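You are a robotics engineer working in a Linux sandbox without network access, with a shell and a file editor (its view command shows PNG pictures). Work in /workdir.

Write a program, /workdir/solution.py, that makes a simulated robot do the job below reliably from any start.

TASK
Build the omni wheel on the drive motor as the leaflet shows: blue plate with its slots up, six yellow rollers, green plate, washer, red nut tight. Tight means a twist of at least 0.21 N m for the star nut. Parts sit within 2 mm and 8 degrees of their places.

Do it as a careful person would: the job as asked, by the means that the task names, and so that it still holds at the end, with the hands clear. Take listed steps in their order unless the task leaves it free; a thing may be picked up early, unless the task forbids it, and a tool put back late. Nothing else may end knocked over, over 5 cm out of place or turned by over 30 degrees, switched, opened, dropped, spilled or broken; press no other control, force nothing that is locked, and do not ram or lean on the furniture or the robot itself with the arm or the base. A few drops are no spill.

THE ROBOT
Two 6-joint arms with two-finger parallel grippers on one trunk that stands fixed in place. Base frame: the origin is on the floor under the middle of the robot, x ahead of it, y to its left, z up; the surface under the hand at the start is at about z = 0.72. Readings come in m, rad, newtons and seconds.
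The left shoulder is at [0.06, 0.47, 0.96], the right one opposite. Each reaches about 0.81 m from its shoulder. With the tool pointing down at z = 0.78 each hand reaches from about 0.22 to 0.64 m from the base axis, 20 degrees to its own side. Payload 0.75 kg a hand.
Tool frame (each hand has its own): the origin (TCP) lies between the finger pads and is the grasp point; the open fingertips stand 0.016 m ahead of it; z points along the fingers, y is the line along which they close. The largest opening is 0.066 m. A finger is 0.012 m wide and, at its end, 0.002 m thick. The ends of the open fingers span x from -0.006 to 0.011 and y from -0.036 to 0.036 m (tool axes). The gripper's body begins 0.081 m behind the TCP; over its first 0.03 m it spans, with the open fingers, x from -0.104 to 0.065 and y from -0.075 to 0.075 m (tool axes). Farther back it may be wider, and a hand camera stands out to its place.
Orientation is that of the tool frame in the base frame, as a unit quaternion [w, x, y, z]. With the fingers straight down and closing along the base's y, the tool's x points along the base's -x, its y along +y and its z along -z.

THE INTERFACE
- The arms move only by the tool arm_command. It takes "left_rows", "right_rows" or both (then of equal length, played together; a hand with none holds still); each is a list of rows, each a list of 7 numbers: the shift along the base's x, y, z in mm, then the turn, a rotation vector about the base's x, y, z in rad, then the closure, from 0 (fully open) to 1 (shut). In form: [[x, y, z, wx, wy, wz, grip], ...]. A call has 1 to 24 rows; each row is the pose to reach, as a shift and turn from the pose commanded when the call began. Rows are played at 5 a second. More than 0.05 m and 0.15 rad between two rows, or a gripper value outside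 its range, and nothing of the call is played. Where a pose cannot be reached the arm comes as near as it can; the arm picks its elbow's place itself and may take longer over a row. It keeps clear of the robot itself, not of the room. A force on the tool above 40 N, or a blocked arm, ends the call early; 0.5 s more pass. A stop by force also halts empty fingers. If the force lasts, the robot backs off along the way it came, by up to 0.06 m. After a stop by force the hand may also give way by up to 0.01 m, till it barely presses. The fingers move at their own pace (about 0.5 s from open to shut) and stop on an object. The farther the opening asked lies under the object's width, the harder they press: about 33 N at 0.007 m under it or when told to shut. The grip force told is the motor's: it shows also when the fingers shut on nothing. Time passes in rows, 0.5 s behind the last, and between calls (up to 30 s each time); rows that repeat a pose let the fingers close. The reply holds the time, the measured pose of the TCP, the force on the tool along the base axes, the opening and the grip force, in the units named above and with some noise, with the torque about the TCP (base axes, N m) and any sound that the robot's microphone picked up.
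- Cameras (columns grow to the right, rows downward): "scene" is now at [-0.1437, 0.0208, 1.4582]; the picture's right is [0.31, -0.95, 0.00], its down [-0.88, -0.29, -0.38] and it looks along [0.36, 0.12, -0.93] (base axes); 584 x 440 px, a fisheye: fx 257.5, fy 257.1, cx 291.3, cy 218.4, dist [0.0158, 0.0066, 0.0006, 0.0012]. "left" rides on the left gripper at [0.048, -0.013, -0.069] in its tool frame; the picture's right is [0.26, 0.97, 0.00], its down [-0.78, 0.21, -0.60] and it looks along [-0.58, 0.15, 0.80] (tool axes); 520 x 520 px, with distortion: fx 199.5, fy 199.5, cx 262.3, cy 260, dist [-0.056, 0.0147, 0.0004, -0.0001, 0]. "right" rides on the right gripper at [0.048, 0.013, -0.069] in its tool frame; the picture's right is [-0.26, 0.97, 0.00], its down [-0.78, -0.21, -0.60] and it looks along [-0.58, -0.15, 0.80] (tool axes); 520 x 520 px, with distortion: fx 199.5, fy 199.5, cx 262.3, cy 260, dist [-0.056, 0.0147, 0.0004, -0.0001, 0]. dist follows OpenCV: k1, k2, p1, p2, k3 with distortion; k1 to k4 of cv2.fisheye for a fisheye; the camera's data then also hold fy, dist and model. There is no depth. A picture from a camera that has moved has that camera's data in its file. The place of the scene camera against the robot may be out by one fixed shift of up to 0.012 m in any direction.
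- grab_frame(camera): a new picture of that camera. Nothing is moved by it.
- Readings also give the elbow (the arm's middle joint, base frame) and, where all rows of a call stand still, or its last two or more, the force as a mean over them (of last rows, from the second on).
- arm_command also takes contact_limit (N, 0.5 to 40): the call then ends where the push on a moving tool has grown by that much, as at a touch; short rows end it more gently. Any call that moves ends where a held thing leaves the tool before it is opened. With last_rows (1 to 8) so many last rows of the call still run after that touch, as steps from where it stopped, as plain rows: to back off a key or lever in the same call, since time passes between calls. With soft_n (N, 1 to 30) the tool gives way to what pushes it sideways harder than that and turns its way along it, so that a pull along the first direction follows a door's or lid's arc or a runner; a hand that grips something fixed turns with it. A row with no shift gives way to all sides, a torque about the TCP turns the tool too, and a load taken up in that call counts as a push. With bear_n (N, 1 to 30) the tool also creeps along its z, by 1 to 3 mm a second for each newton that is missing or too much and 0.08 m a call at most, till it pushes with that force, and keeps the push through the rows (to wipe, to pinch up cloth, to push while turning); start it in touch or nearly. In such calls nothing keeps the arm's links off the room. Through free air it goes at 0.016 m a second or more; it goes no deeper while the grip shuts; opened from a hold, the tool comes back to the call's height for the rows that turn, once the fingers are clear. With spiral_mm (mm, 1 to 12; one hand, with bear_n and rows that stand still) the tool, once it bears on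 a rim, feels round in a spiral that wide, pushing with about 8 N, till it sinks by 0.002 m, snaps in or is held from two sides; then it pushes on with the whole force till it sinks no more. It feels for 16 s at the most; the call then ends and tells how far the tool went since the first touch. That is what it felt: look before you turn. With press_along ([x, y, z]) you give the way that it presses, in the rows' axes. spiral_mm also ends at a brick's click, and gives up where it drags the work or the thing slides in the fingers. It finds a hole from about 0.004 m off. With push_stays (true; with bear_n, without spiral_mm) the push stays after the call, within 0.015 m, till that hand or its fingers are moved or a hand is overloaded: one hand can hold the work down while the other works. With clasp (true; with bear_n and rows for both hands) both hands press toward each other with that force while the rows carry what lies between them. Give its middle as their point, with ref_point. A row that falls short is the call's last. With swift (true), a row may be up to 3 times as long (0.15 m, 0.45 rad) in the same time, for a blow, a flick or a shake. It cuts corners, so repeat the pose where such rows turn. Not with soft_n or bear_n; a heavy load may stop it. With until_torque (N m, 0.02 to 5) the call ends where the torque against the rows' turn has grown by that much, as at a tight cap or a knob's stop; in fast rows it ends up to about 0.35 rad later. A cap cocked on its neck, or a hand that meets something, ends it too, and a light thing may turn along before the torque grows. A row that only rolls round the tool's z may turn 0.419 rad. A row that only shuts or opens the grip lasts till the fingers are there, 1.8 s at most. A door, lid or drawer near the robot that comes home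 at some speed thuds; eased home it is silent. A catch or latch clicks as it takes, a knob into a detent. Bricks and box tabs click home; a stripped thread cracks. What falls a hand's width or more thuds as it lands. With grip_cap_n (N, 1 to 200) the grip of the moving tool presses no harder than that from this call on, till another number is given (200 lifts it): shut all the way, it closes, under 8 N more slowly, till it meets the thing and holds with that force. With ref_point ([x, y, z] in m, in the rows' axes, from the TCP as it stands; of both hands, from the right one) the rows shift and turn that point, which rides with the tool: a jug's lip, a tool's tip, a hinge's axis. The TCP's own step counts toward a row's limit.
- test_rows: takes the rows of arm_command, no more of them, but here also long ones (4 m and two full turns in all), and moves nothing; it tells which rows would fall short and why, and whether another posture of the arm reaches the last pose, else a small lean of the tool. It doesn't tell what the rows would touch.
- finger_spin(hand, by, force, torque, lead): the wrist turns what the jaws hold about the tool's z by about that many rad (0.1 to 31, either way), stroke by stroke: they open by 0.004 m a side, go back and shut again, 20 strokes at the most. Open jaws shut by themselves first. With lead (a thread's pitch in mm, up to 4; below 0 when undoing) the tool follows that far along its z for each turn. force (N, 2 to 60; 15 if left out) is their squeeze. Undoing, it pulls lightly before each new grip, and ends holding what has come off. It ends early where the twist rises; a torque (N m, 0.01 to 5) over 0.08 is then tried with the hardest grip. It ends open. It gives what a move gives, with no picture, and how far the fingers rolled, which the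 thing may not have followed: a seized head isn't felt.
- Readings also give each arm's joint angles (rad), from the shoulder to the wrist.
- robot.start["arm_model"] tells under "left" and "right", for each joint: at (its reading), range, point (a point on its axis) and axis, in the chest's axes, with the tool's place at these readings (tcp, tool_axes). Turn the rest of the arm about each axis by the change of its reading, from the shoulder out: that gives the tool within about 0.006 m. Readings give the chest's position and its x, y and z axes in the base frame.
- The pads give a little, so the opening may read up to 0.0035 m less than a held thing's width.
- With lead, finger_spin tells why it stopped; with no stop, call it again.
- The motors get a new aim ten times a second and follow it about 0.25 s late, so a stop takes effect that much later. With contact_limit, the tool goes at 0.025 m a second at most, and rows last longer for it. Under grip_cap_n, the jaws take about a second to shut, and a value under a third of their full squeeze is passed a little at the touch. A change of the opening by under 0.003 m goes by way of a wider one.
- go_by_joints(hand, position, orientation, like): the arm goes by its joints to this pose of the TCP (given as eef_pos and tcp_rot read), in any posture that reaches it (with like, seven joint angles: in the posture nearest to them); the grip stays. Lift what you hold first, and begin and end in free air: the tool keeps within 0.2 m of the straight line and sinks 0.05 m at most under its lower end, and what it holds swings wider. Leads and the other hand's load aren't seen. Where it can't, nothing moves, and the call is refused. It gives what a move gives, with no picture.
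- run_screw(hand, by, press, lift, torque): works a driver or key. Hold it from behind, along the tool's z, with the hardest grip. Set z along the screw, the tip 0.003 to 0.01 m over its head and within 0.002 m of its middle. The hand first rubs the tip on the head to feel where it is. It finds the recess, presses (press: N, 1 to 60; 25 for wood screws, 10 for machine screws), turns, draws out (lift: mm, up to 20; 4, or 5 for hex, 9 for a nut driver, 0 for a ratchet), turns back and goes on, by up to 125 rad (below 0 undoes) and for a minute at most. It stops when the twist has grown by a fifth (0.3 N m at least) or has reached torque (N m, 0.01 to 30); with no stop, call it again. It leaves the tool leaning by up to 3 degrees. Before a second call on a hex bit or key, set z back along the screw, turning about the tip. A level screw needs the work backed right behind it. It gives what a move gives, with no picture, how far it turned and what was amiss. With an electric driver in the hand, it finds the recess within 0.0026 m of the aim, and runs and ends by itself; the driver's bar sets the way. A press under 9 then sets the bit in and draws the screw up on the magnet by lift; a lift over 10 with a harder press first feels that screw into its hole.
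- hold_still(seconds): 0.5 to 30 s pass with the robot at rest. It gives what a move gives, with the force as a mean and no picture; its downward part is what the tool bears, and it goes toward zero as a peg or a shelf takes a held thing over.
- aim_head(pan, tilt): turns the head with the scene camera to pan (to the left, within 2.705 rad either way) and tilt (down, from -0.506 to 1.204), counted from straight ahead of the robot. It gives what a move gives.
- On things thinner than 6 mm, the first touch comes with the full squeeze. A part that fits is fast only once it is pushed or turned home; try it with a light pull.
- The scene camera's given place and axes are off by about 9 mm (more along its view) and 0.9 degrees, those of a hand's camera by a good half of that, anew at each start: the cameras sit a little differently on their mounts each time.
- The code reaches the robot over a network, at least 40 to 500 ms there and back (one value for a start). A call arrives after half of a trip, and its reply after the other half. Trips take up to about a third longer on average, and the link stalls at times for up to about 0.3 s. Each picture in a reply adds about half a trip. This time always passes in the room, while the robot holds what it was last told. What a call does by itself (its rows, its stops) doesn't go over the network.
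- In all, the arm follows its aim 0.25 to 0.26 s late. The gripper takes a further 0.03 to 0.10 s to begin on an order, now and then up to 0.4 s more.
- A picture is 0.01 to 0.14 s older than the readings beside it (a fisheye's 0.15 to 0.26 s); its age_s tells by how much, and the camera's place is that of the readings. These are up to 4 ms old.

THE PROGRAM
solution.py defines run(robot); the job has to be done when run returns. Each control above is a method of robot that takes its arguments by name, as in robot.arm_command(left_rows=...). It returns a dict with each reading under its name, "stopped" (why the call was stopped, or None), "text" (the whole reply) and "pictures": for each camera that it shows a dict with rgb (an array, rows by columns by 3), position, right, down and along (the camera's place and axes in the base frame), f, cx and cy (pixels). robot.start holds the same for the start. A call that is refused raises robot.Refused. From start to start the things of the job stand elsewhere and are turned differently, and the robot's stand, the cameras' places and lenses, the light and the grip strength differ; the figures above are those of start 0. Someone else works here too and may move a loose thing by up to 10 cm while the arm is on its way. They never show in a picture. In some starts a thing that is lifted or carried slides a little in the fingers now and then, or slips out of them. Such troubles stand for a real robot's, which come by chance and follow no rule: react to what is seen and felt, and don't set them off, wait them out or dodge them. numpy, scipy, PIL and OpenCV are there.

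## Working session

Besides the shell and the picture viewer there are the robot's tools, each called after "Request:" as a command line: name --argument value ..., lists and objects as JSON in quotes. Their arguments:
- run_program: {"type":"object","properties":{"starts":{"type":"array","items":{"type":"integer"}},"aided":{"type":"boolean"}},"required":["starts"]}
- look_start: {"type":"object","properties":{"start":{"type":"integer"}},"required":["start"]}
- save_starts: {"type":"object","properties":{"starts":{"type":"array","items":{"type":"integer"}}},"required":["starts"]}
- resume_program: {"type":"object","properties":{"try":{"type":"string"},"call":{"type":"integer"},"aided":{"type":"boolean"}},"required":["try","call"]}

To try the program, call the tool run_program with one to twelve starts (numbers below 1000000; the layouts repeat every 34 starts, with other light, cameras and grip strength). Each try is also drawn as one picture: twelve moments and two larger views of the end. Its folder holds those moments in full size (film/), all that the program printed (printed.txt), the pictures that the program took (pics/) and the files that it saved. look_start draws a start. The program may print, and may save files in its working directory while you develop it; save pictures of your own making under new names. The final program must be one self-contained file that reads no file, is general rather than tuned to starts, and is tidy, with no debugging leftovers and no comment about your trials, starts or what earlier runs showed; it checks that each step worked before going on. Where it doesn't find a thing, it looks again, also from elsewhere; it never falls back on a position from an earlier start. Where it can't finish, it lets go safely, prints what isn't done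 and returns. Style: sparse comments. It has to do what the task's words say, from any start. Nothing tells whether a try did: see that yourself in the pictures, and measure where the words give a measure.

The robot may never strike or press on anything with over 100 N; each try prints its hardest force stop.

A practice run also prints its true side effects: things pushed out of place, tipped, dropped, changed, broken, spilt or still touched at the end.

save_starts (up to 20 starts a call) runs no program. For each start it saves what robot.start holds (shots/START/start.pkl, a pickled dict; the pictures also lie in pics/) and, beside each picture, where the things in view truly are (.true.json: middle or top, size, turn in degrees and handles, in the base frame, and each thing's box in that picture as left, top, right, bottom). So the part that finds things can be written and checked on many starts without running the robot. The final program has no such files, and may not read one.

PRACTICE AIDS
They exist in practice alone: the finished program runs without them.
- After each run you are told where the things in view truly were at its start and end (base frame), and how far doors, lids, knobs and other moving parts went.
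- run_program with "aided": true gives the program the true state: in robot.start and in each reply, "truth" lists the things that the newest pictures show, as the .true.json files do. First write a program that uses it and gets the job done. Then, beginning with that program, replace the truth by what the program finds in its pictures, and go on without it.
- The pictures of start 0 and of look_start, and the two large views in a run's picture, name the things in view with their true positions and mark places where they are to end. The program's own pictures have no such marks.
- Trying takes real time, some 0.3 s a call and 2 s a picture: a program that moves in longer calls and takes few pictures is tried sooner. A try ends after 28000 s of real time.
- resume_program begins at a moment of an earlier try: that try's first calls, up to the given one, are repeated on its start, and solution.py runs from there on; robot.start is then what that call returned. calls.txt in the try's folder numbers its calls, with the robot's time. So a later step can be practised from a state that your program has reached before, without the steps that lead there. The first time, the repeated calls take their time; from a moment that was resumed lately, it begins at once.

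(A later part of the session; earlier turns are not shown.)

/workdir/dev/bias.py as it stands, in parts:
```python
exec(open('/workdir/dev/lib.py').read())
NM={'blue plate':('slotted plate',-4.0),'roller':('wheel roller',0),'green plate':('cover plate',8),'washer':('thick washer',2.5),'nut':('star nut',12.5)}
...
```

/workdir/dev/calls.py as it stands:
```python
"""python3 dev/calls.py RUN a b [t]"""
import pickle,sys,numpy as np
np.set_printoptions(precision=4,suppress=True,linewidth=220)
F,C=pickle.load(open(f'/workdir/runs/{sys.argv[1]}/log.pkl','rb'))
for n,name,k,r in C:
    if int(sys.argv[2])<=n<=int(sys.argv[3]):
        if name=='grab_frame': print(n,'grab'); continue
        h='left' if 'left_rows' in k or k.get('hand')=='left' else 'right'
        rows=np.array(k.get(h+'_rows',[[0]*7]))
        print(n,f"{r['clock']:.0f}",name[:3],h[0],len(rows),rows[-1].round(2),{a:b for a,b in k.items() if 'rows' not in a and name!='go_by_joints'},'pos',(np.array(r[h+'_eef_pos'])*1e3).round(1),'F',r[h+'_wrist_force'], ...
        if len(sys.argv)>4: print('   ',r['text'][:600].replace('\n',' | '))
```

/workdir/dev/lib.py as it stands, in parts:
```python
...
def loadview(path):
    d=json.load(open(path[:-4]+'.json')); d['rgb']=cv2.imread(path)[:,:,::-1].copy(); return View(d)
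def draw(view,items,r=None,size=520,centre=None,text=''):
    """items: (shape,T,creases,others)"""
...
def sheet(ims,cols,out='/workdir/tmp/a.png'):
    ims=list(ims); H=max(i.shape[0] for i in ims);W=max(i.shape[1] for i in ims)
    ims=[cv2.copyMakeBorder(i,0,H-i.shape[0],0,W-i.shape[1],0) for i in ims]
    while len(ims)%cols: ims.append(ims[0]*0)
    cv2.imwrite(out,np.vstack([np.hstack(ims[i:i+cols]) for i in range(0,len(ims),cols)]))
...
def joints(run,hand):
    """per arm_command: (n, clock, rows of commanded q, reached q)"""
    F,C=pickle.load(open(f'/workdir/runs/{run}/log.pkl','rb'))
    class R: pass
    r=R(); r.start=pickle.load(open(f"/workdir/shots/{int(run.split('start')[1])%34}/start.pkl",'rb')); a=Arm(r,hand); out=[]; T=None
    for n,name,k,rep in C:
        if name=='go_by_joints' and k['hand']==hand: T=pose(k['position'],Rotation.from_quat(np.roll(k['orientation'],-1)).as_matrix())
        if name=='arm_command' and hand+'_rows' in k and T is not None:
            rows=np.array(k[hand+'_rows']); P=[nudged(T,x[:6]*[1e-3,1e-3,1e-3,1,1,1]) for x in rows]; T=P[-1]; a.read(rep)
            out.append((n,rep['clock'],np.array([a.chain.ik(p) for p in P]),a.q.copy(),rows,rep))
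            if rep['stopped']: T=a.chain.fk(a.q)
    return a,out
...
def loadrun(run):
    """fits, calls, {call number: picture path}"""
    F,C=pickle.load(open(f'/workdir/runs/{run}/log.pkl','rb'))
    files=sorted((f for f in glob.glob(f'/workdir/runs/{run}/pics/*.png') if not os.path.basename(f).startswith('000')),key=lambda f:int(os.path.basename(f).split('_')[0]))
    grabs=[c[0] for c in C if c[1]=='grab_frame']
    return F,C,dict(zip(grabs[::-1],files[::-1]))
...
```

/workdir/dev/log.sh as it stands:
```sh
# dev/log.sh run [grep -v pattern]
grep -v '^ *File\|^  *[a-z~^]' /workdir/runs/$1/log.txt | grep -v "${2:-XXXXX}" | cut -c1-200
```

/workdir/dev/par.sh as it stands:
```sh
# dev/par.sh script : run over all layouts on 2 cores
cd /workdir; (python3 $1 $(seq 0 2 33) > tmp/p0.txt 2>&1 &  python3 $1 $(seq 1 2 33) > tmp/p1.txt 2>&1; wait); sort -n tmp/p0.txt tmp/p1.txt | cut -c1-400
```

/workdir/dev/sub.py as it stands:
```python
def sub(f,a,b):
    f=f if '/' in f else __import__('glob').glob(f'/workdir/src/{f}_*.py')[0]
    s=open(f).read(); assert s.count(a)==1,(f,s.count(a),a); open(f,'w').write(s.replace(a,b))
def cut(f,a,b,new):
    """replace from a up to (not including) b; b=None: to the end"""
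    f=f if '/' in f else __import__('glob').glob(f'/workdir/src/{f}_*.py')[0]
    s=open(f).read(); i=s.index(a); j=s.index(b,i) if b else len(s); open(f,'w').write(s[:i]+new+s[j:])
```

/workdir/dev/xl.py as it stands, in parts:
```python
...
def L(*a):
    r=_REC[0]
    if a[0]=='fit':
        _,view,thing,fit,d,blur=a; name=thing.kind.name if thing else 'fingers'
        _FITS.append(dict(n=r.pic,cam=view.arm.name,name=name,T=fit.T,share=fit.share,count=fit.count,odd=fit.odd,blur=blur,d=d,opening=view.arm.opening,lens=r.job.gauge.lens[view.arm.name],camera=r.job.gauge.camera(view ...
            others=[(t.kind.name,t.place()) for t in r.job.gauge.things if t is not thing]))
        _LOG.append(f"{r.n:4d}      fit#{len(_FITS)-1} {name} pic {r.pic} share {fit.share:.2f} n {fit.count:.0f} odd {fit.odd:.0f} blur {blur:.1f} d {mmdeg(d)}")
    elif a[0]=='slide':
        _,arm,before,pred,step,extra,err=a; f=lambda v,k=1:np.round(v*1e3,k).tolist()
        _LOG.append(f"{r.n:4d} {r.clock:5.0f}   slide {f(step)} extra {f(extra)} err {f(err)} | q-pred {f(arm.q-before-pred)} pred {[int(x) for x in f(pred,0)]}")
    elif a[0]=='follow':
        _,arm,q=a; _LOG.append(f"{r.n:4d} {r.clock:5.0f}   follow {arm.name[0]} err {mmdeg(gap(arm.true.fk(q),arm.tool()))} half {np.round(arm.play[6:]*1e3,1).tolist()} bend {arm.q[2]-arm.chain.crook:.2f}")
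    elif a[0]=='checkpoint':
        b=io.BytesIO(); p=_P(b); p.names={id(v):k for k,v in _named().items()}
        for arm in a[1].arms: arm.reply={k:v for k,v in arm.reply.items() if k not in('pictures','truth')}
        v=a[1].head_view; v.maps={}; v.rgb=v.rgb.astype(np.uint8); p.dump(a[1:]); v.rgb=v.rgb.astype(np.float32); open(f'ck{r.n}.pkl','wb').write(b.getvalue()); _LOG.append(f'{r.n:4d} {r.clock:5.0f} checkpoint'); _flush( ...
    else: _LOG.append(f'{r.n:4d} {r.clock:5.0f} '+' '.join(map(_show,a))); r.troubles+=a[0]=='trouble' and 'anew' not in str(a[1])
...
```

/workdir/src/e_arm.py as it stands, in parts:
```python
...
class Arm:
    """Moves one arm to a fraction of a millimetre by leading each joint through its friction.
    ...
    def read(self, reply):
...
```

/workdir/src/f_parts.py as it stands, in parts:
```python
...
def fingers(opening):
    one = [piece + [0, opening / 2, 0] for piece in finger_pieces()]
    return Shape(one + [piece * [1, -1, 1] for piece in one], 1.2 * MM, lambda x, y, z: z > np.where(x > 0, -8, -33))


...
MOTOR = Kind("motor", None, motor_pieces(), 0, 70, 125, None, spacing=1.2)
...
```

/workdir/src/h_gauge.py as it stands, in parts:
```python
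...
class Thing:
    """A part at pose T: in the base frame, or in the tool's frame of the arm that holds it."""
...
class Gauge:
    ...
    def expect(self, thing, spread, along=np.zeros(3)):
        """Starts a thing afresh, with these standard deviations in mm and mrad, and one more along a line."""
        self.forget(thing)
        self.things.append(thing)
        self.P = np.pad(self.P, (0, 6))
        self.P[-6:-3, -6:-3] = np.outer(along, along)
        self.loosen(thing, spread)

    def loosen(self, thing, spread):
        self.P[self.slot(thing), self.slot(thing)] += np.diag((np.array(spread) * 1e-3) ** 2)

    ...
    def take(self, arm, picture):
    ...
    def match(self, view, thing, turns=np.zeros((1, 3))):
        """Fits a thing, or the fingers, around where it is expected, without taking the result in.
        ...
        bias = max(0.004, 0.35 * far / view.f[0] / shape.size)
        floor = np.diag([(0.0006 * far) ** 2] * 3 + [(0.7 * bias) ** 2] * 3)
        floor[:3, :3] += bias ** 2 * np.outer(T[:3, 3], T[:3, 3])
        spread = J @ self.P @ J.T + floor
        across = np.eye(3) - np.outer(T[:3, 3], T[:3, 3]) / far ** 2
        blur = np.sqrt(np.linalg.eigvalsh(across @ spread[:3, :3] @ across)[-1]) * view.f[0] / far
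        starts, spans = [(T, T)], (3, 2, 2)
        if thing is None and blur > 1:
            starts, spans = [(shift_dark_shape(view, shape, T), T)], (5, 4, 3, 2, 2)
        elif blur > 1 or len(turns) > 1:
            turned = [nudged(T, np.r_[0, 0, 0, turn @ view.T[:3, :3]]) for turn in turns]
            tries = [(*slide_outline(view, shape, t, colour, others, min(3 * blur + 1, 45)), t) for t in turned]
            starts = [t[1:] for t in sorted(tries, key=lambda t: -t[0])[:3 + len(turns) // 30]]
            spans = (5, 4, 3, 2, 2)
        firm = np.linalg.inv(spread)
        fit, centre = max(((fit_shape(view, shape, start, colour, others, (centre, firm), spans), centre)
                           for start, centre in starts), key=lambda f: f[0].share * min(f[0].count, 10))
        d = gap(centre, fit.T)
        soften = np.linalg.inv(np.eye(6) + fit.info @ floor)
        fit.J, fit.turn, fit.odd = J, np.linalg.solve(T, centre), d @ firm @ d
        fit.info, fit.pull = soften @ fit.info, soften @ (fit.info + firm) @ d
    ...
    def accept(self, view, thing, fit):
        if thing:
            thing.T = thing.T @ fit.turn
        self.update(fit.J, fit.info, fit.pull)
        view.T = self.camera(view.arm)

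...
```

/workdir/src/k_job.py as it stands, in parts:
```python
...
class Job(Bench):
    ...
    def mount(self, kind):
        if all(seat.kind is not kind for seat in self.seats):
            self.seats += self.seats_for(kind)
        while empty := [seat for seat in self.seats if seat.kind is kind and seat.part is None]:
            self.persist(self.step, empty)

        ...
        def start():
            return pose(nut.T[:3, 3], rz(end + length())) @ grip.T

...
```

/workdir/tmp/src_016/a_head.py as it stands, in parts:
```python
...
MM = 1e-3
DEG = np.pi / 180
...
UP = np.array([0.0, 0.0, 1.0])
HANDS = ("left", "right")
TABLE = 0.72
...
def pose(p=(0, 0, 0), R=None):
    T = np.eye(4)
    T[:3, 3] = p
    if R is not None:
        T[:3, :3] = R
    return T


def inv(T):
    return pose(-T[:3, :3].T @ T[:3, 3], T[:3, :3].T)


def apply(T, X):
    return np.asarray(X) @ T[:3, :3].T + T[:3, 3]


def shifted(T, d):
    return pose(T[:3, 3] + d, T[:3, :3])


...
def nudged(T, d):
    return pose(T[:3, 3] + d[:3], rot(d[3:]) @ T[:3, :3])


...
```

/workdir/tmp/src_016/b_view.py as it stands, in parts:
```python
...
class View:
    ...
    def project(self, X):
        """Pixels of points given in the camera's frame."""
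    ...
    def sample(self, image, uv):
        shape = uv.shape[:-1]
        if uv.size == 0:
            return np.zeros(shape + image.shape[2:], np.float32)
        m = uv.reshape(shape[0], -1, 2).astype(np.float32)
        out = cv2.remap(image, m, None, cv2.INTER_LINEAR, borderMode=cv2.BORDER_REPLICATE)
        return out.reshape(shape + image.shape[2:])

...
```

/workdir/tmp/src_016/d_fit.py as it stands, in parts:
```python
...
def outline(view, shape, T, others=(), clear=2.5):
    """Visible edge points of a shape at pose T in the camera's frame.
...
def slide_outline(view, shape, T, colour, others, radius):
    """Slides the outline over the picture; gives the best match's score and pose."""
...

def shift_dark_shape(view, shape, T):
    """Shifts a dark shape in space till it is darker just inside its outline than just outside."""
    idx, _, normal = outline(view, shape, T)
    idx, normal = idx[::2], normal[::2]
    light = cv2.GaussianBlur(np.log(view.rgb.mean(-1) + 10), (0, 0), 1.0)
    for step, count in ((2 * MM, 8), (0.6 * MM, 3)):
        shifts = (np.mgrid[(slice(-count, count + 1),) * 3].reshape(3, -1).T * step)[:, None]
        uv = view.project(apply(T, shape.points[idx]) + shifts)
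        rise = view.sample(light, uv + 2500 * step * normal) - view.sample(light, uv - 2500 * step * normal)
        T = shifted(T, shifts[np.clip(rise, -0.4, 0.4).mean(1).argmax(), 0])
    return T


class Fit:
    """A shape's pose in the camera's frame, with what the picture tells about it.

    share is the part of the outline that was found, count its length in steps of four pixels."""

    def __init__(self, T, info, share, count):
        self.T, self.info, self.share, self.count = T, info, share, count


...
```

View /workdir/tmp/a.png

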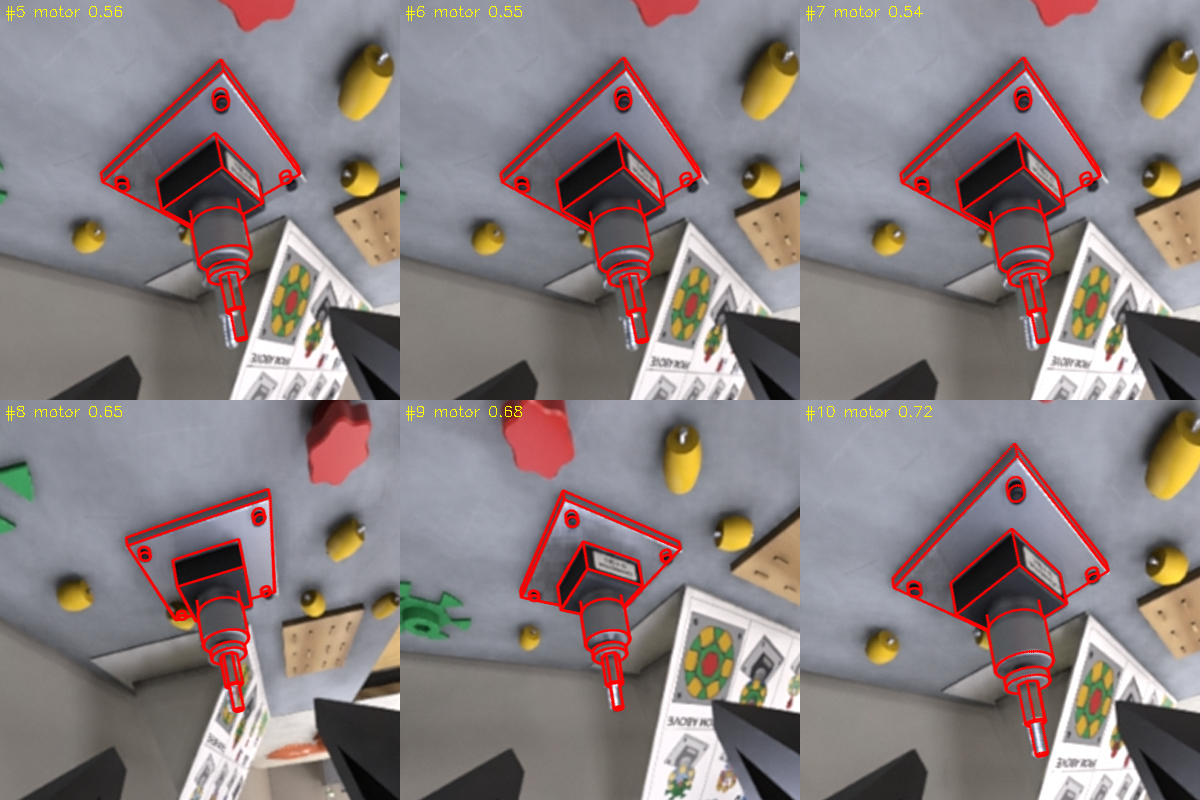

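```bash
cd /workdir && cat > tmp/ed.py <<'EOF'
exec(open('/workdir/dev/sub.py').read())
cut('d','def shift_dark_shape','class Fit','''def shift_dark_shape(view, shape, T):
    """Shifts a dark shape in space till it is darker just inside its outline than just outside."""
    idx, _, normal = outline(view, shape, T)
    idx, normal = idx[::2], normal[::2]
    light = cv2.GaussianBlur(view.rgb.mean(-1), (0, 0), 1.0)
    for step, count in ((2 * MM, 10), (0.6 * MM, 3)):
        shifts = (np.mgrid[(slice(-count, count + 1),) * 3].reshape(3, -1).T * step)[:, None]
        uv = view.project(apply(T, shape.points[idx]) + shifts)
        rise = view.sample(light, uv + 2500 * step * normal) - view.sample(light, uv - 2500 * step * normal)
        T = shifted(T, shifts[np.clip(rise, -80, 80).mean(1).argmax(), 0])
    return T


''')
sub('h','''            tries = [(*slide_outline(view, shape, t, colour, others, min(3 * blur + 1, 45)), t) for t in turned]
''','''            # An arm whose errors aren't known yet may see the motor askew.
            skews = np.zeros((1, 3))
            if thing.kind is MOTOR and blur > 3:
                skews = 1.2 * (np.indices((3, 3, 3)).reshape(3, -1).T - 1) @ np.linalg.cholesky(spread[3:, 3:]).T
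            tries = [(*slide_outline(view, shape, nudged(t, np.r_[0, 0, 0, skew]), colour, others, min(3 * blur + 1, 45)), t)
                     for t in turned for skew in skews]
''')
sub('h','[:3 + len(turns) // 30]]','[:3 + len(tries) // 14]]')
EOF
python3 tmp/ed.py; cat > dev/tunetest.py <<'EOF'
exec(open('/workdir/dev/lib.py').read())
def pic(path):
    d=json.load(open(path[:-4]+'.json')); d['rgb']=cv2.imread(path)[:,:,::-1].copy(); return d
for run in sys.argv[1:]:
    F,C,P=loadrun(run); s=int(run.split('start')[1])
    class R: start=pickle.load(open(f'/workdir/shots/{s%34}/start.pkl','rb'))
    job=Job(R); g=job.gauge; f0=[f for f in F if f['name']=='motor'][0]
    M=(f0['camera']@f0['T'])[:3,3]; job.motor=Thing(MOTOR,pose([M[0]+0.008,M[1]-0.008,TABLE])); g.expect(job.motor,[16,16,2,2,2,40])
    first=min([f['n'] for f in F if f['name'] not in('motor','fingers')]+[999]); V={a:[] for a in job.arms}; out={a:[] for a in job.arms}; t0=time.time()
    for n,name,k,r in C:
        if n>=first: break
        if name=='arm_command':
            for a in job.arms: a.read(r)
        if name=='grab_frame' and k['camera']!='scene':
            a=job.arms[HANDS.index(k['camera'])]; v=g.take(a,pic(P[n])); g.loosen(job.motor,[0,0,0,0,0,10])
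            fit=g.match(v,job.motor,np.outer([0] if any(V.values()) else np.arange(-1,2)*8*DEG,UP)); out[a].append(f'{fit.share:.2f}')
            if fit.share>0.66: g.accept(v,job.motor,fit)
            V[a].append(v)
            if len(V[a])==3:
                for nm,op in (('max',np.max),('mean',np.mean)):
                    w=copy.copy(v); w.maps={}; w.rgb=op([x.rgb for x in V[a]],0); fit=g.match(w,None)
                    out[a].append(f"{nm} {fit.share:.2f} {(inv(fit.T)[:3,3]-a.mount[:3,3]).__mul__(1e3).round(1).tolist()} odd {fit.odd:.0f}")
                old=[f for f in F if f['name']=='fingers' and f['cam']==a.name][0]; out[a].append(f"old {(inv(old['T'])[:3,3]-a.mount[:3,3]).__mul__(1e3).round(1).tolist()}")
    for a in job.arms: print(run[2:].replace('start',''),a.name[0],' '.join(out[a]),round(time.time()-t0),flush=True)
EOF
python3 dev/tunetest.py 019_start{0,3,4,6,10} > tmp/p0.txt 2>&1 & python3 dev/tunetest.py 019_start{12,18,22,29,31} > tmp/p1.txt 2>&1; wait; cat tmp/p0.txt tmp/p1.txt
```

```text
9_0 l 0.82 0.85 0.81 max 1.00 [7.8, -5.5, -0.7] odd 8 mean 1.00 [7.8, -5.5, -0.7] odd 8 old [7.9, -5.6, -0.3] 15
9_0 r 0.84 0.79 0.80 max 1.00 [-0.8, -4.1, 2.3] odd 3 mean 1.00 [-0.7, -4.1, 2.3] odd 4 old [-0.5, -3.9, 2.6] 15
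9_3 l 0.85 0.84 0.83 max 1.00 [-7.7, -4.6, 2.3] odd 9 mean 1.00 [-7.7, -4.5, 2.3] odd 9 old [-7.6, -4.6, 2.7] 15
9_3 r 0.79 0.79 0.76 max 1.00 [2.7, 5.5, -2.6] odd 4 mean 1.00 [2.7, 5.5, -2.6] odd 4 old [2.4, 5.2, -2.9] 0.72 0.79 0.77 15
9_4 l 0.64 0.79 0.75 max 0.98 [-0.1, 1.9, 1.3] odd 6 mean 0.95 [-0.1, 2.0, 1.4] odd 6 old [0.0, 1.6, 2.0] 0.87 0.84 0.79 17
9_4 r 0.82 0.86 0.75 max 1.00 [-5.3, -2.7, 0.6] odd 3 mean 1.00 [-5.3, -2.6, 0.5] odd 3 old [-5.1, -2.3, 0.7] 17
9_6 l 0.87 0.80 0.90 max 1.00 [-5.4, 8.1, 10.9] odd 7 mean 1.00 [-5.3, 8.1, 10.9] odd 6 old [-5.2, 8.1, 11.2] 16
9_6 r 0.81 0.75 0.80 max 0.99 [-2.4, -1.2, -2.7] odd 2 mean 1.00 [-2.6, -1.1, -2.5] odd 2 old [-2.4, -1.0, -2.2] 16
9_10 l 0.90 0.76 0.83 max 1.00 [-7.7, -2.8, 3.3] odd 8 mean 0.99 [-7.8, -2.5, 3.2] odd 6 old [-9.5, 2.4, 11.0] 14
9_10 r 0.81 0.80 0.75 max 0.00 [-7.7, -9.2, 19.2] odd 89 mean 0.99 [-3.5, -11.8, 11.9] odd 8 old [-3.4, -11.8, 12.1] 0.84 0.80 0.81 14
9_12 l 0.70 0.73 0.65 max 0.73 [-1.6, 0.8, 3.5] odd 16 mean 0.74 [-1.5, 0.8, 3.4] odd 16 old [1.4, -2.2, -2.3] 14
9_12 r 0.82 0.81 0.85 max 1.00 [6.3, -3.7, -12.1] odd 6 mean 1.00 [6.2, -3.6, -12.1] odd 6 old [1.8, -1.9, -2.0] 14
9_18 l 0.85 0.81 0.82 max 0.76 [4.4, 2.9, 1.9] odd 39 mean 0.82 [3.8, 2.2, -1.4] odd 27 old [7.5, -0.6, -5.5] 13
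9_18 r 0.80 0.81 0.80 max 0.99 [4.4, 1.3, -1.9] odd 5 mean 1.00 [4.4, 1.1, -2.0] odd 4 old [4.7, 1.2, -1.7] 13
9_22 l 0.86 0.73 0.85 max 1.00 [-4.1, -0.1, 6.9] odd 4 mean 0.99 [-4.0, 0.0, 6.8] odd 4 old [-3.9, -0.2, 7.1] 18
9_22 r 0.82 0.61 0.74 max 0.99 [1.9, 3.2, -10.4] odd 6 mean 0.99 [1.7, 3.0, -10.4] odd 5 old [2.1, 3.0, -9.8] 0.78 18
9_29 l 0.70 0.76 0.77 max 0.82 [-0.7, -0.0, 8.8] odd 23 mean 1.00 [2.4, -2.7, 4.7] odd 12 old [2.6, -2.9, 5.2] 0.81 15
9_29 r 0.87 0.84 0.79 max 1.00 [-5.7, 1.2, -3.5] odd 2 mean 1.00 [-5.7, 1.2, -3.6] odd 2 old [-5.4, 1.3, -3.4] 15
9_31 l 0.80 0.78 0.89 max 1.00 [2.2, 0.5, 6.7] odd 6 mean 1.00 [2.2, 0.5, 6.7] odd 6 old [2.4, 0.4, 7.1] 14
9_31 r 0.90 0.84 0.87 max 1.00 [-3.7, 1.2, 7.5] odd 5 mean 1.00 [-3.8, 1.3, 7.5] odd 5 old [-3.6, 1.4, 7.7] 14
```

```bash
cd /workdir && cat > tmp/fing.py <<'EOF'
exec(open('/workdir/dev/lib.py').read())
ims=[]
for s,h in ((12,'left'),(18,'left'),(29,'left'),(10,'right')):
    run=f'019_start{s}'; F,C,P=loadrun(run); V=[loadview(P[n]) for n,name,k,r in C if name=='grab_frame' and k['camera']==h][:3]
    v=V[0]; v.rgb=np.mean([x.rgb for x in V],0); T=[f for f in F if f['name']=='fingers' and f['cam']==h][0]
    R=type('R',(),{'start':pickle.load(open(f'/workdir/shots/{s}/start.pkl','rb'))}); a=Arm(R,h); fg=fingers(T['opening'])
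    T1=shift_dark_shape(v,fg,inv(a.mount))
    ims.append(draw(v,[(fg,T['T']),(fg,T1)],size=560,text=run+h))
sheet(ims,2)
EOF
python3 tmp/fing.py
```

```text
(no output)
```

View /workdir/tmp/a.png

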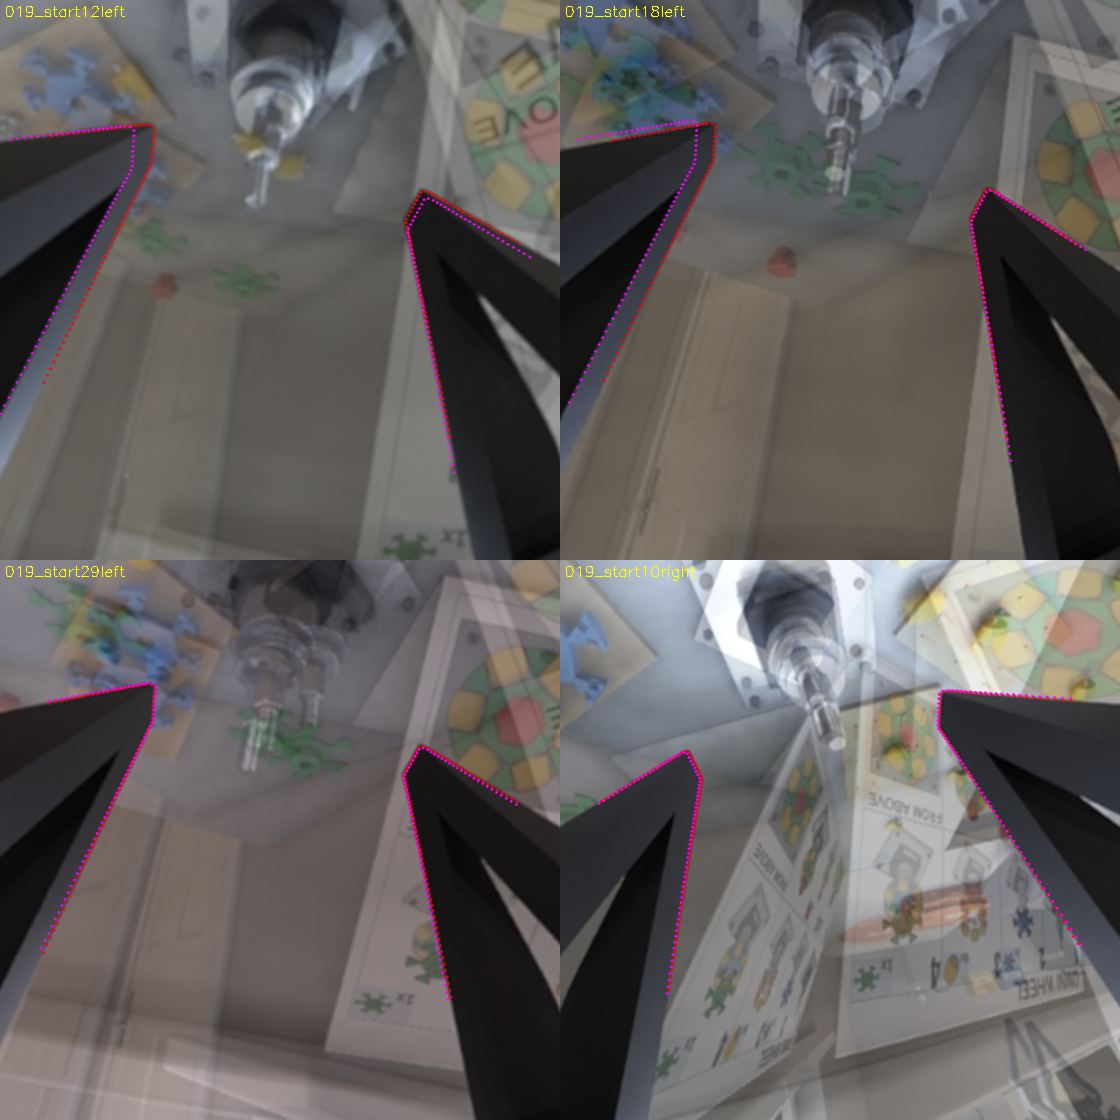

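```bash
cd /workdir && cat > tmp/ed.py <<'EOF'
exec(open('/workdir/dev/sub.py').read())
cut('d','def shift_dark_shape','class Fit','''def shift_dark_shape(view, shape, T):
    """Some shifts of a dark shape in space that leave it darker just inside its outline than just outside."""
    idx, _, normal = outline(view, shape, T)
    idx, normal = idx[::2], normal[::2]
    light = cv2.GaussianBlur(np.log(view.rgb.mean(-1) + 20), (0, 0), 1.0)
    weight = 1 / (shape.points[:, 2].max() + 6 * MM - shape.points[idx, 2])

    def scores(T, step, count):
        shifts = np.moveaxis(np.mgrid[(slice(-count, count + 1),) * 3], 0, -1) * step
        uv = view.project(apply(T, shape.points[idx]) + shifts.reshape(-1, 1, 3))
        rise = view.sample(light, uv + 2000 * step * normal) - view.sample(light, uv - 2000 * step * normal)
        return shifts, (np.clip(rise, -0.35, 0.35) @ weight).reshape(shifts.shape[:3])

    shifts, score = scores(T, 2 * MM, 10)
    peaks = score == ndimage.maximum_filter(score, 3)
    for shift in shifts[peaks][np.argsort(-score[peaks])[:5]]:
        shifts, score = scores(shifted(T, shift), 0.6 * MM, 3)
        yield shifted(T, shift + shifts[score == score.max()][0])


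''')
sub('h',"starts, spans = [(shift_dark_shape(view, shape, T), T)], (5, 4, 3, 2, 2)","starts, spans = [(start, T) for start in shift_dark_shape(view, shape, T)], (4, 3, 3, 2, 2)")
EOF
python3 tmp/ed.py; cat > tmp/fing.py <<'EOF'
exec(open('/workdir/dev/lib.py').read())
def pic(path):
    d=json.load(open(path[:-4]+'.json')); d['rgb']=cv2.imread(path)[:,:,::-1].copy(); return d
for s in map(int,sys.argv[1:]):
    R=type('R',(),{'start':pickle.load(open(f'/workdir/shots/{s}/start.pkl','rb'))}); job=Job(R)
    for a in job.arms:
        pics=[R.start['pictures'][a.name]]; run=f'019_start{s}'; t0=time.time()
        if os.path.exists('runs/'+run):
            F,C,P=loadrun(run); pics+=[pic(P[n]) for n,name,k,r in C if name=='grab_frame' and k['camera']==a.name][:3]
        fits=[job.gauge.match(job.gauge.take(a,p),None) for p in pics]
        print(s,a.name[0],' '.join(f"{f.share:.2f}{(inv(f.T)[:3,3]-a.mount[:3,3]).__mul__(1e3).round(1).tolist() if len(pics)>1 else ''}" for f in fits),end='\n' if len(pics)>1 else '; ')
EOF
sh dev/par.sh tmp/fing.py
```

```text
0 l 0.98[7.9, -5.6, -0.3] 1.00[8.0, -5.5, -0.6] 0.99[8.0, -5.5, -0.3] 1.00[7.9, -5.4, -0.7]
0 r 0.98[-0.5, -3.9, 2.6] 1.00[-0.5, -4.2, 2.5] 0.95[-0.5, -3.8, 2.5] 1.00[-0.6, -4.2, 2.5]
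1 l 0.99; 1 r 1.00; 3 l 0.98[-7.5, -4.4, 2.7] 0.98[-7.4, -4.4, 2.3] 0.99[-7.6, -4.4, 2.4] 1.00[-7.5, -4.2, 2.3]
2 l 0.98; 2 r 1.00; 4 l 0.99[0.0, 1.6, 2.0] 0.99[0.1, 1.8, 1.7] 0.94[0.1, 1.4, 1.6] 1.00[0.1, 1.9, 1.7]
3 r 1.00[2.4, 5.2, -2.9] 1.00[2.8, 5.6, -2.5] 0.99[2.7, 5.5, -2.7] 0.99[2.8, 5.5, -2.6]
4 r 1.00[-5.1, -2.4, 0.7] 0.99[-5.1, -2.8, 0.6] 0.96[-5.2, -2.6, 0.7] 1.00[-5.1, -2.3, 0.8]
5 l 0.97; 5 r 1.00; 7 l 0.99; 7 r 0.99; 9 l 0.97; 9 r 1.00; 11 l 0.99; 11 r 0.99; 13 l 0.99; 13 r 0.99; 15 l 0.98; 15 r 0.99; 17 l 0.96; 17 r 0.98; 19 l 1.00; 19 r 0.97; 21 l 0.97; 21 r 0.98; 23 l 0.98; 23 r 1.00; 25 l 0.96; 25 r 1.00; 27 l 0.95; 27 r 1.00; 29 l 0.99[2.6, -2.9, 5.3] 1.00[2.7, -2.4, 4.9] 0.95[2.8, -2.9, 5.1] 1.00[2.7, -2.5, 5.0]
6 l 0.99[-5.2, 8.1, 11.2] 0.99[-5.1, 8.3, 11.0] 0.98[-5.3, 8.1, 11.0] 1.00[-5.2, 8.2, 11.1]
6 r 0.99[-2.4, -1.0, -2.2] 0.99[-2.5, -1.1, -2.3] 0.96[-2.4, -0.8, -2.4] 1.00[-2.4, -1.2, -2.5]
8 l 0.99; 8 r 0.97; 10 l 0.90[-7.7, -2.6, 3.6] 0.96[-7.7, -2.3, 3.2] 0.88[-7.8, -2.7, 3.2] 0.98[-7.6, -2.4, 3.4]
10 r 0.90[-3.4, -11.8, 12.1] 0.97[-3.4, -12.0, 12.1] 0.93[-3.4, -11.4, 12.0] 0.93[-3.5, -11.8, 11.8]
12 l 0.99[1.4, -2.2, -2.3] 0.86[-0.7, 2.9, 4.7] 0.99[1.5, -1.9, -2.3] 0.89[-0.5, 3.4, 4.5]
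12 r 0.97[6.6, -3.6, -11.9] 0.98[6.5, -3.5, -11.9] 0.99[6.4, -3.5, -11.9] 0.99[6.4, -3.5, -11.8]
14 l 0.97; 14 r 1.00; 16 l 1.00; 16 r 1.00; 18 l 0.97[7.5, -0.6, -5.5] 0.92[7.5, -0.5, -6.1] 1.00[7.4, -0.8, -5.9] 0.98[7.6, -0.5, -5.9]
18 r 0.99[4.7, 1.2, -1.7] 0.99[4.7, 1.3, -1.7] 0.96[4.7, 1.2, -1.7] 1.00[4.7, 1.3, -1.7]
20 l 0.96; 20 r 0.99; 22 l 0.98[-3.9, -0.2, 7.1] 0.98[-3.9, 0.1, 6.7] 0.98[-3.9, -0.0, 7.0] 1.00[-4.0, 0.0, 6.8]
22 r 0.99[2.1, 3.0, -9.8] 0.96[2.0, 2.9, -10.0] 0.99[1.8, 3.4, -10.7] 1.00[2.0, 2.6, -10.5]
24 l 0.99; 24 r 0.99; 26 l 0.98; 26 r 1.00; 28 l 0.99; 28 r 0.99; 30 l 1.00; 30 r 1.00; 32 l 0.96; 32 r 1.00; 
29 r 0.98[-5.4, 1.3, -3.4] 1.00[-5.5, 1.2, -3.4] 0.98[-5.5, 1.3, -3.3] 1.00[-5.5, 1.4, -3.4]
31 l 1.00[2.4, 0.4, 7.1] 1.00[2.4, 0.7, 6.8] 0.99[2.3, 0.3, 6.8] 0.99[2.4, 0.6, 6.9]
31 r 0.98[-3.6, 1.4, 7.7] 1.00[-3.7, 1.2, 7.6] 0.97[-3.8, 1.3, 7.7] 0.99[-3.6, 1.4, 7.7]
33 l 0.97; 33 r 1.00; 
```

```bash
cd /workdir && sh dev/log.sh 019_start0 "fit#\|checkpoint\|seen\|held \|gate\|landed" | awk '($1>=125 && $1<=131)||($1>=246 && $1<=250)||($1>=264 && $1<=272)' | cut -c1-165; echo; sh dev/log.sh 019_start31 "fit#\|checkpoint\|seen\|held \|gate\|landed" | awk '($1>=229 && $1<=236)' | cut -c1-165; python3 dev/calls.py 019_start31 233 233 t | cut -c1-200; python3 - <<'EOF'
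import pickle
F,C=pickle.load(open('/workdir/runs/019_start31/log.pkl','rb'))
print([r['text'][-400:] for n,name,k,r in C if n==233])
EOF
sh dev/log.sh 019_start10 "fit#\|checkpoint\|seen\|gate\|landed\|slide\|follow\|choose" | awk '$1>=65' | cut -c1-165 | head -30
```

```text
 125   221   slide [-0.6, 2.2, -0.4] extra [1.8, 1.7, 2.1] err [0.2, -1.7, -0.1] | q-pred [-2.4, 0.1, -2.7, -0.9, -1.1, 1.4] pred [3, 0, 5, 0, 0, 8]
 126   222   slide [-0.2, 1.7, 0.1] extra [0.9, -0.8, 4.8] err [0.1, 1.1, -0.1] | q-pred [1.0, -0.4, 0.5, 2.9, 2.6, 0.3] pred [3, 0, 1, 1, 5, 0]
 127   224   follow l err [0.0, 0.3, -0.2, 0.1, -0.1, -0.2] half [5.1, 12.1, 4.6, 1.2, 1.9, 4.4] bend 1.60
 128   226   slide [0.0, -0.4, -5.8] extra [-0.4, -0.0, -0.1] err [-1.2, 0.5, -1.1] | q-pred [-1.0, 2.1, 1.5, -0.7, 0.1, 0.5] pred [-1, 14, 0, -2, -14, 0]
 129   226 trouble the roller is no longer where it was
 131   229   follow l err [-0.5, 0.8, -0.6, 0.1, 0.2, -0.1] half [5.1, 12.0, 4.6, 1.2, 1.8, 4.4] bend 1.60
 246   401   follow l err [-0.8, -0.6, -1.8, -0.1, -0.3, -0.3] half [3.7, 11.7, 7.4, 1.9, 1.2, 5.2] bend 1.02
 248   403 sits [-0.3, -0.8, -0.1, 0.2, -0.6, 1.9] roller@[415.7, 28.2, 805.3] yaw -119.8 tilt 1.6 | err [-5.3, -2.8, -1.7] yaw -0.8 tilt 15
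 248   403 choose [[1000.0]]
 248   403 trouble the roller is out of reach
 250   409   follow l err [-0.6, 0.3, -1.6, 0.1, -0.3, -0.2] half [3.7, 11.7, 7.4, 1.9, 1.2, 5.2] bend 1.26
 264   436   slide [0.6, -0.4, -2.0] extra [0.2, -0.3, -0.0] err [0.0, -0.7, 1.1] | q-pred [-0.5, -2.0, -0.1, -0.3, -0.2, 1.4] pred [0, 7, -5, 0, 0, 0]
 265   437 closed 0.0209 32.7
 266   439   follow l err [-0.6, 0.1, -0.0, -0.1, -0.1, 0.2] half [3.7, 12.1, 6.5, 1.9, 2.0, 5.8] bend 1.32
 269   447   follow l err [1.6, -2.1, 14.3, -1.3, -0.5, -0.0] half [3.7, 12.1, 6.5, 1.9, 2.0, 5.8] bend 0.32
 272   450   follow l err [0.9, 0.7, -0.9, 0.0, -0.0, 0.1] half [3.7, 12.1, 6.5, 1.9, 2.0, 5.8] bend 0.33

 229   358   follow r err [-1.1, -2.4, -6.2, -0.9, 0.4, 0.0] half [5.8, 10.0, 5.2, 1.7, 1.9, 4.3] bend 0.68
 232   367   follow r err [2.1, -0.7, -0.6, -0.1, 0.2, 0.0] half [5.8, 10.0, 5.2, 1.7, 1.9, 4.3] bend 1.05
 233   367 trouble out of reach
 235   371   follow r err [-1.3, -0.0, -0.1, -0.3, -0.1, -0.1] half [5.2, 9.9, 5.5, 1.9, 1.7, 4.3] bend 1.00
233 grab
['taken']
  65   116 sits [0.3, 0.1, 1.0, -0.5, -0.1, 0.5] blue plate@[446.6, -37.8, 802.1] yaw 91.0 tilt 0.6 | err [-3.4, -2.8, -2.9] yaw 1.0 tilt 0
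  68   125 spotted roller@[376.9, 125.0, 731.7] yaw 27.9 tilt 0.6 | err [-0.1, 0.0, -7.3] yaw -0.1 tilt 0
  68   125 spotted roller@[305.2, 28.5, 725.9] yaw -97.4 tilt 0.0 | err [-4.8, 2.5, -4.1] yaw -1.4 tilt 0
  71   135 spotted roller@[362.6, -14.9, 722.5] yaw 3.4 tilt 0.6 | err [-1.4, -0.9, -7.5] yaw -4.6 tilt 0
  74   145 spotted roller@[293.0, 211.6, 725.5] yaw 84.0 tilt 0.1 | err [-2.0, 2.6, -4.5] yaw 0.0 tilt 0
  74   145 spotted roller@[363.7, 309.0, 725.8] yaw 56.0 tilt 0.0 | err [-1.3, 2.0, -4.2] yaw 0.0 tilt 0
  74   145 plan left roller@[292.8, 211.7, 725.6] yaw 84.0 tilt 0.1 | err [-2.2, 2.7, -4.4] yaw 0.0 tilt 0 0 4
  81   158 trouble the arm is held up
  83   160 plan left roller@[291.3, 212.8, 724.8] yaw 82.9 tilt 0.0 | err [-4.7, 4.8, -6.2] yaw -1.1 tilt 11 0 4
  90   169 trouble the arm is held up
  92   172 plan left roller@[362.3, -14.9, 722.3] yaw 3.4 tilt 0.6 | err [-1.7, -0.9, -7.7] yaw -4.6 tilt 0 0 4
 119   216 trouble the arm doesn't come to its aim
 120   218 plan left roller@[375.6, 125.2, 732.5] yaw 29.1 tilt 0.6 | err [-1.4, 0.2, -6.5] yaw 1.1 tilt 0 0 4
 131   238 trouble the arm is held up
 133   241 plan left roller@[379.7, 127.9, 734.6] yaw 27.9 tilt 0.6 | err [-1.3, -0.1, -4.4] yaw -0.1 tilt 11 0 4
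 146   257 closed 0.0266 32.6
 147   259 trouble the grip on the roller failed
 149   262 plan left roller@[364.2, 308.6, 725.1] yaw 55.9 tilt 0.0 | err [-0.8, 1.6, -4.9] yaw -0.1 tilt 0 0 4
 156   272 trouble the arm is held up
 158   275 plan left roller@[364.3, 309.8, 724.4] yaw 56.0 tilt 0.3 | err [-0.7, 2.8, -5.6] yaw 0.0 tilt 1 0 4
 170   291 trouble the arm is held up
 172   294 plan left roller@[395.5, 127.6, 734.7] yaw 32.2 tilt 0.0 | err [-6.5, -0.4, -4.3] yaw -1.8 tilt 34 0 4
 175   300 trouble the roller is no longer where it was
 179   304 spotted roller@[399.4, 128.3, 734.6] yaw 32.1 tilt 0.1 | err [-2.6, 0.3, -5.4] yaw -1.9 tilt 34
 179   304 spotted roller@[338.5, 198.0, 719.0] yaw 64.7 tilt 0.4 | err [-0.5, 2.0, -12.0] yaw -0.3 tilt 107
 179   304 plan left roller@[365.5, 310.4, 724.5] yaw 57.1 tilt 0.1 | err [26.5, 114.4, -6.5] yaw -7.9 tilt 107 0 4
 182   313 trouble the roller is no longer where it was
 182   313 Traceback (most recent call last):
<run_path>._Stop: cap
```

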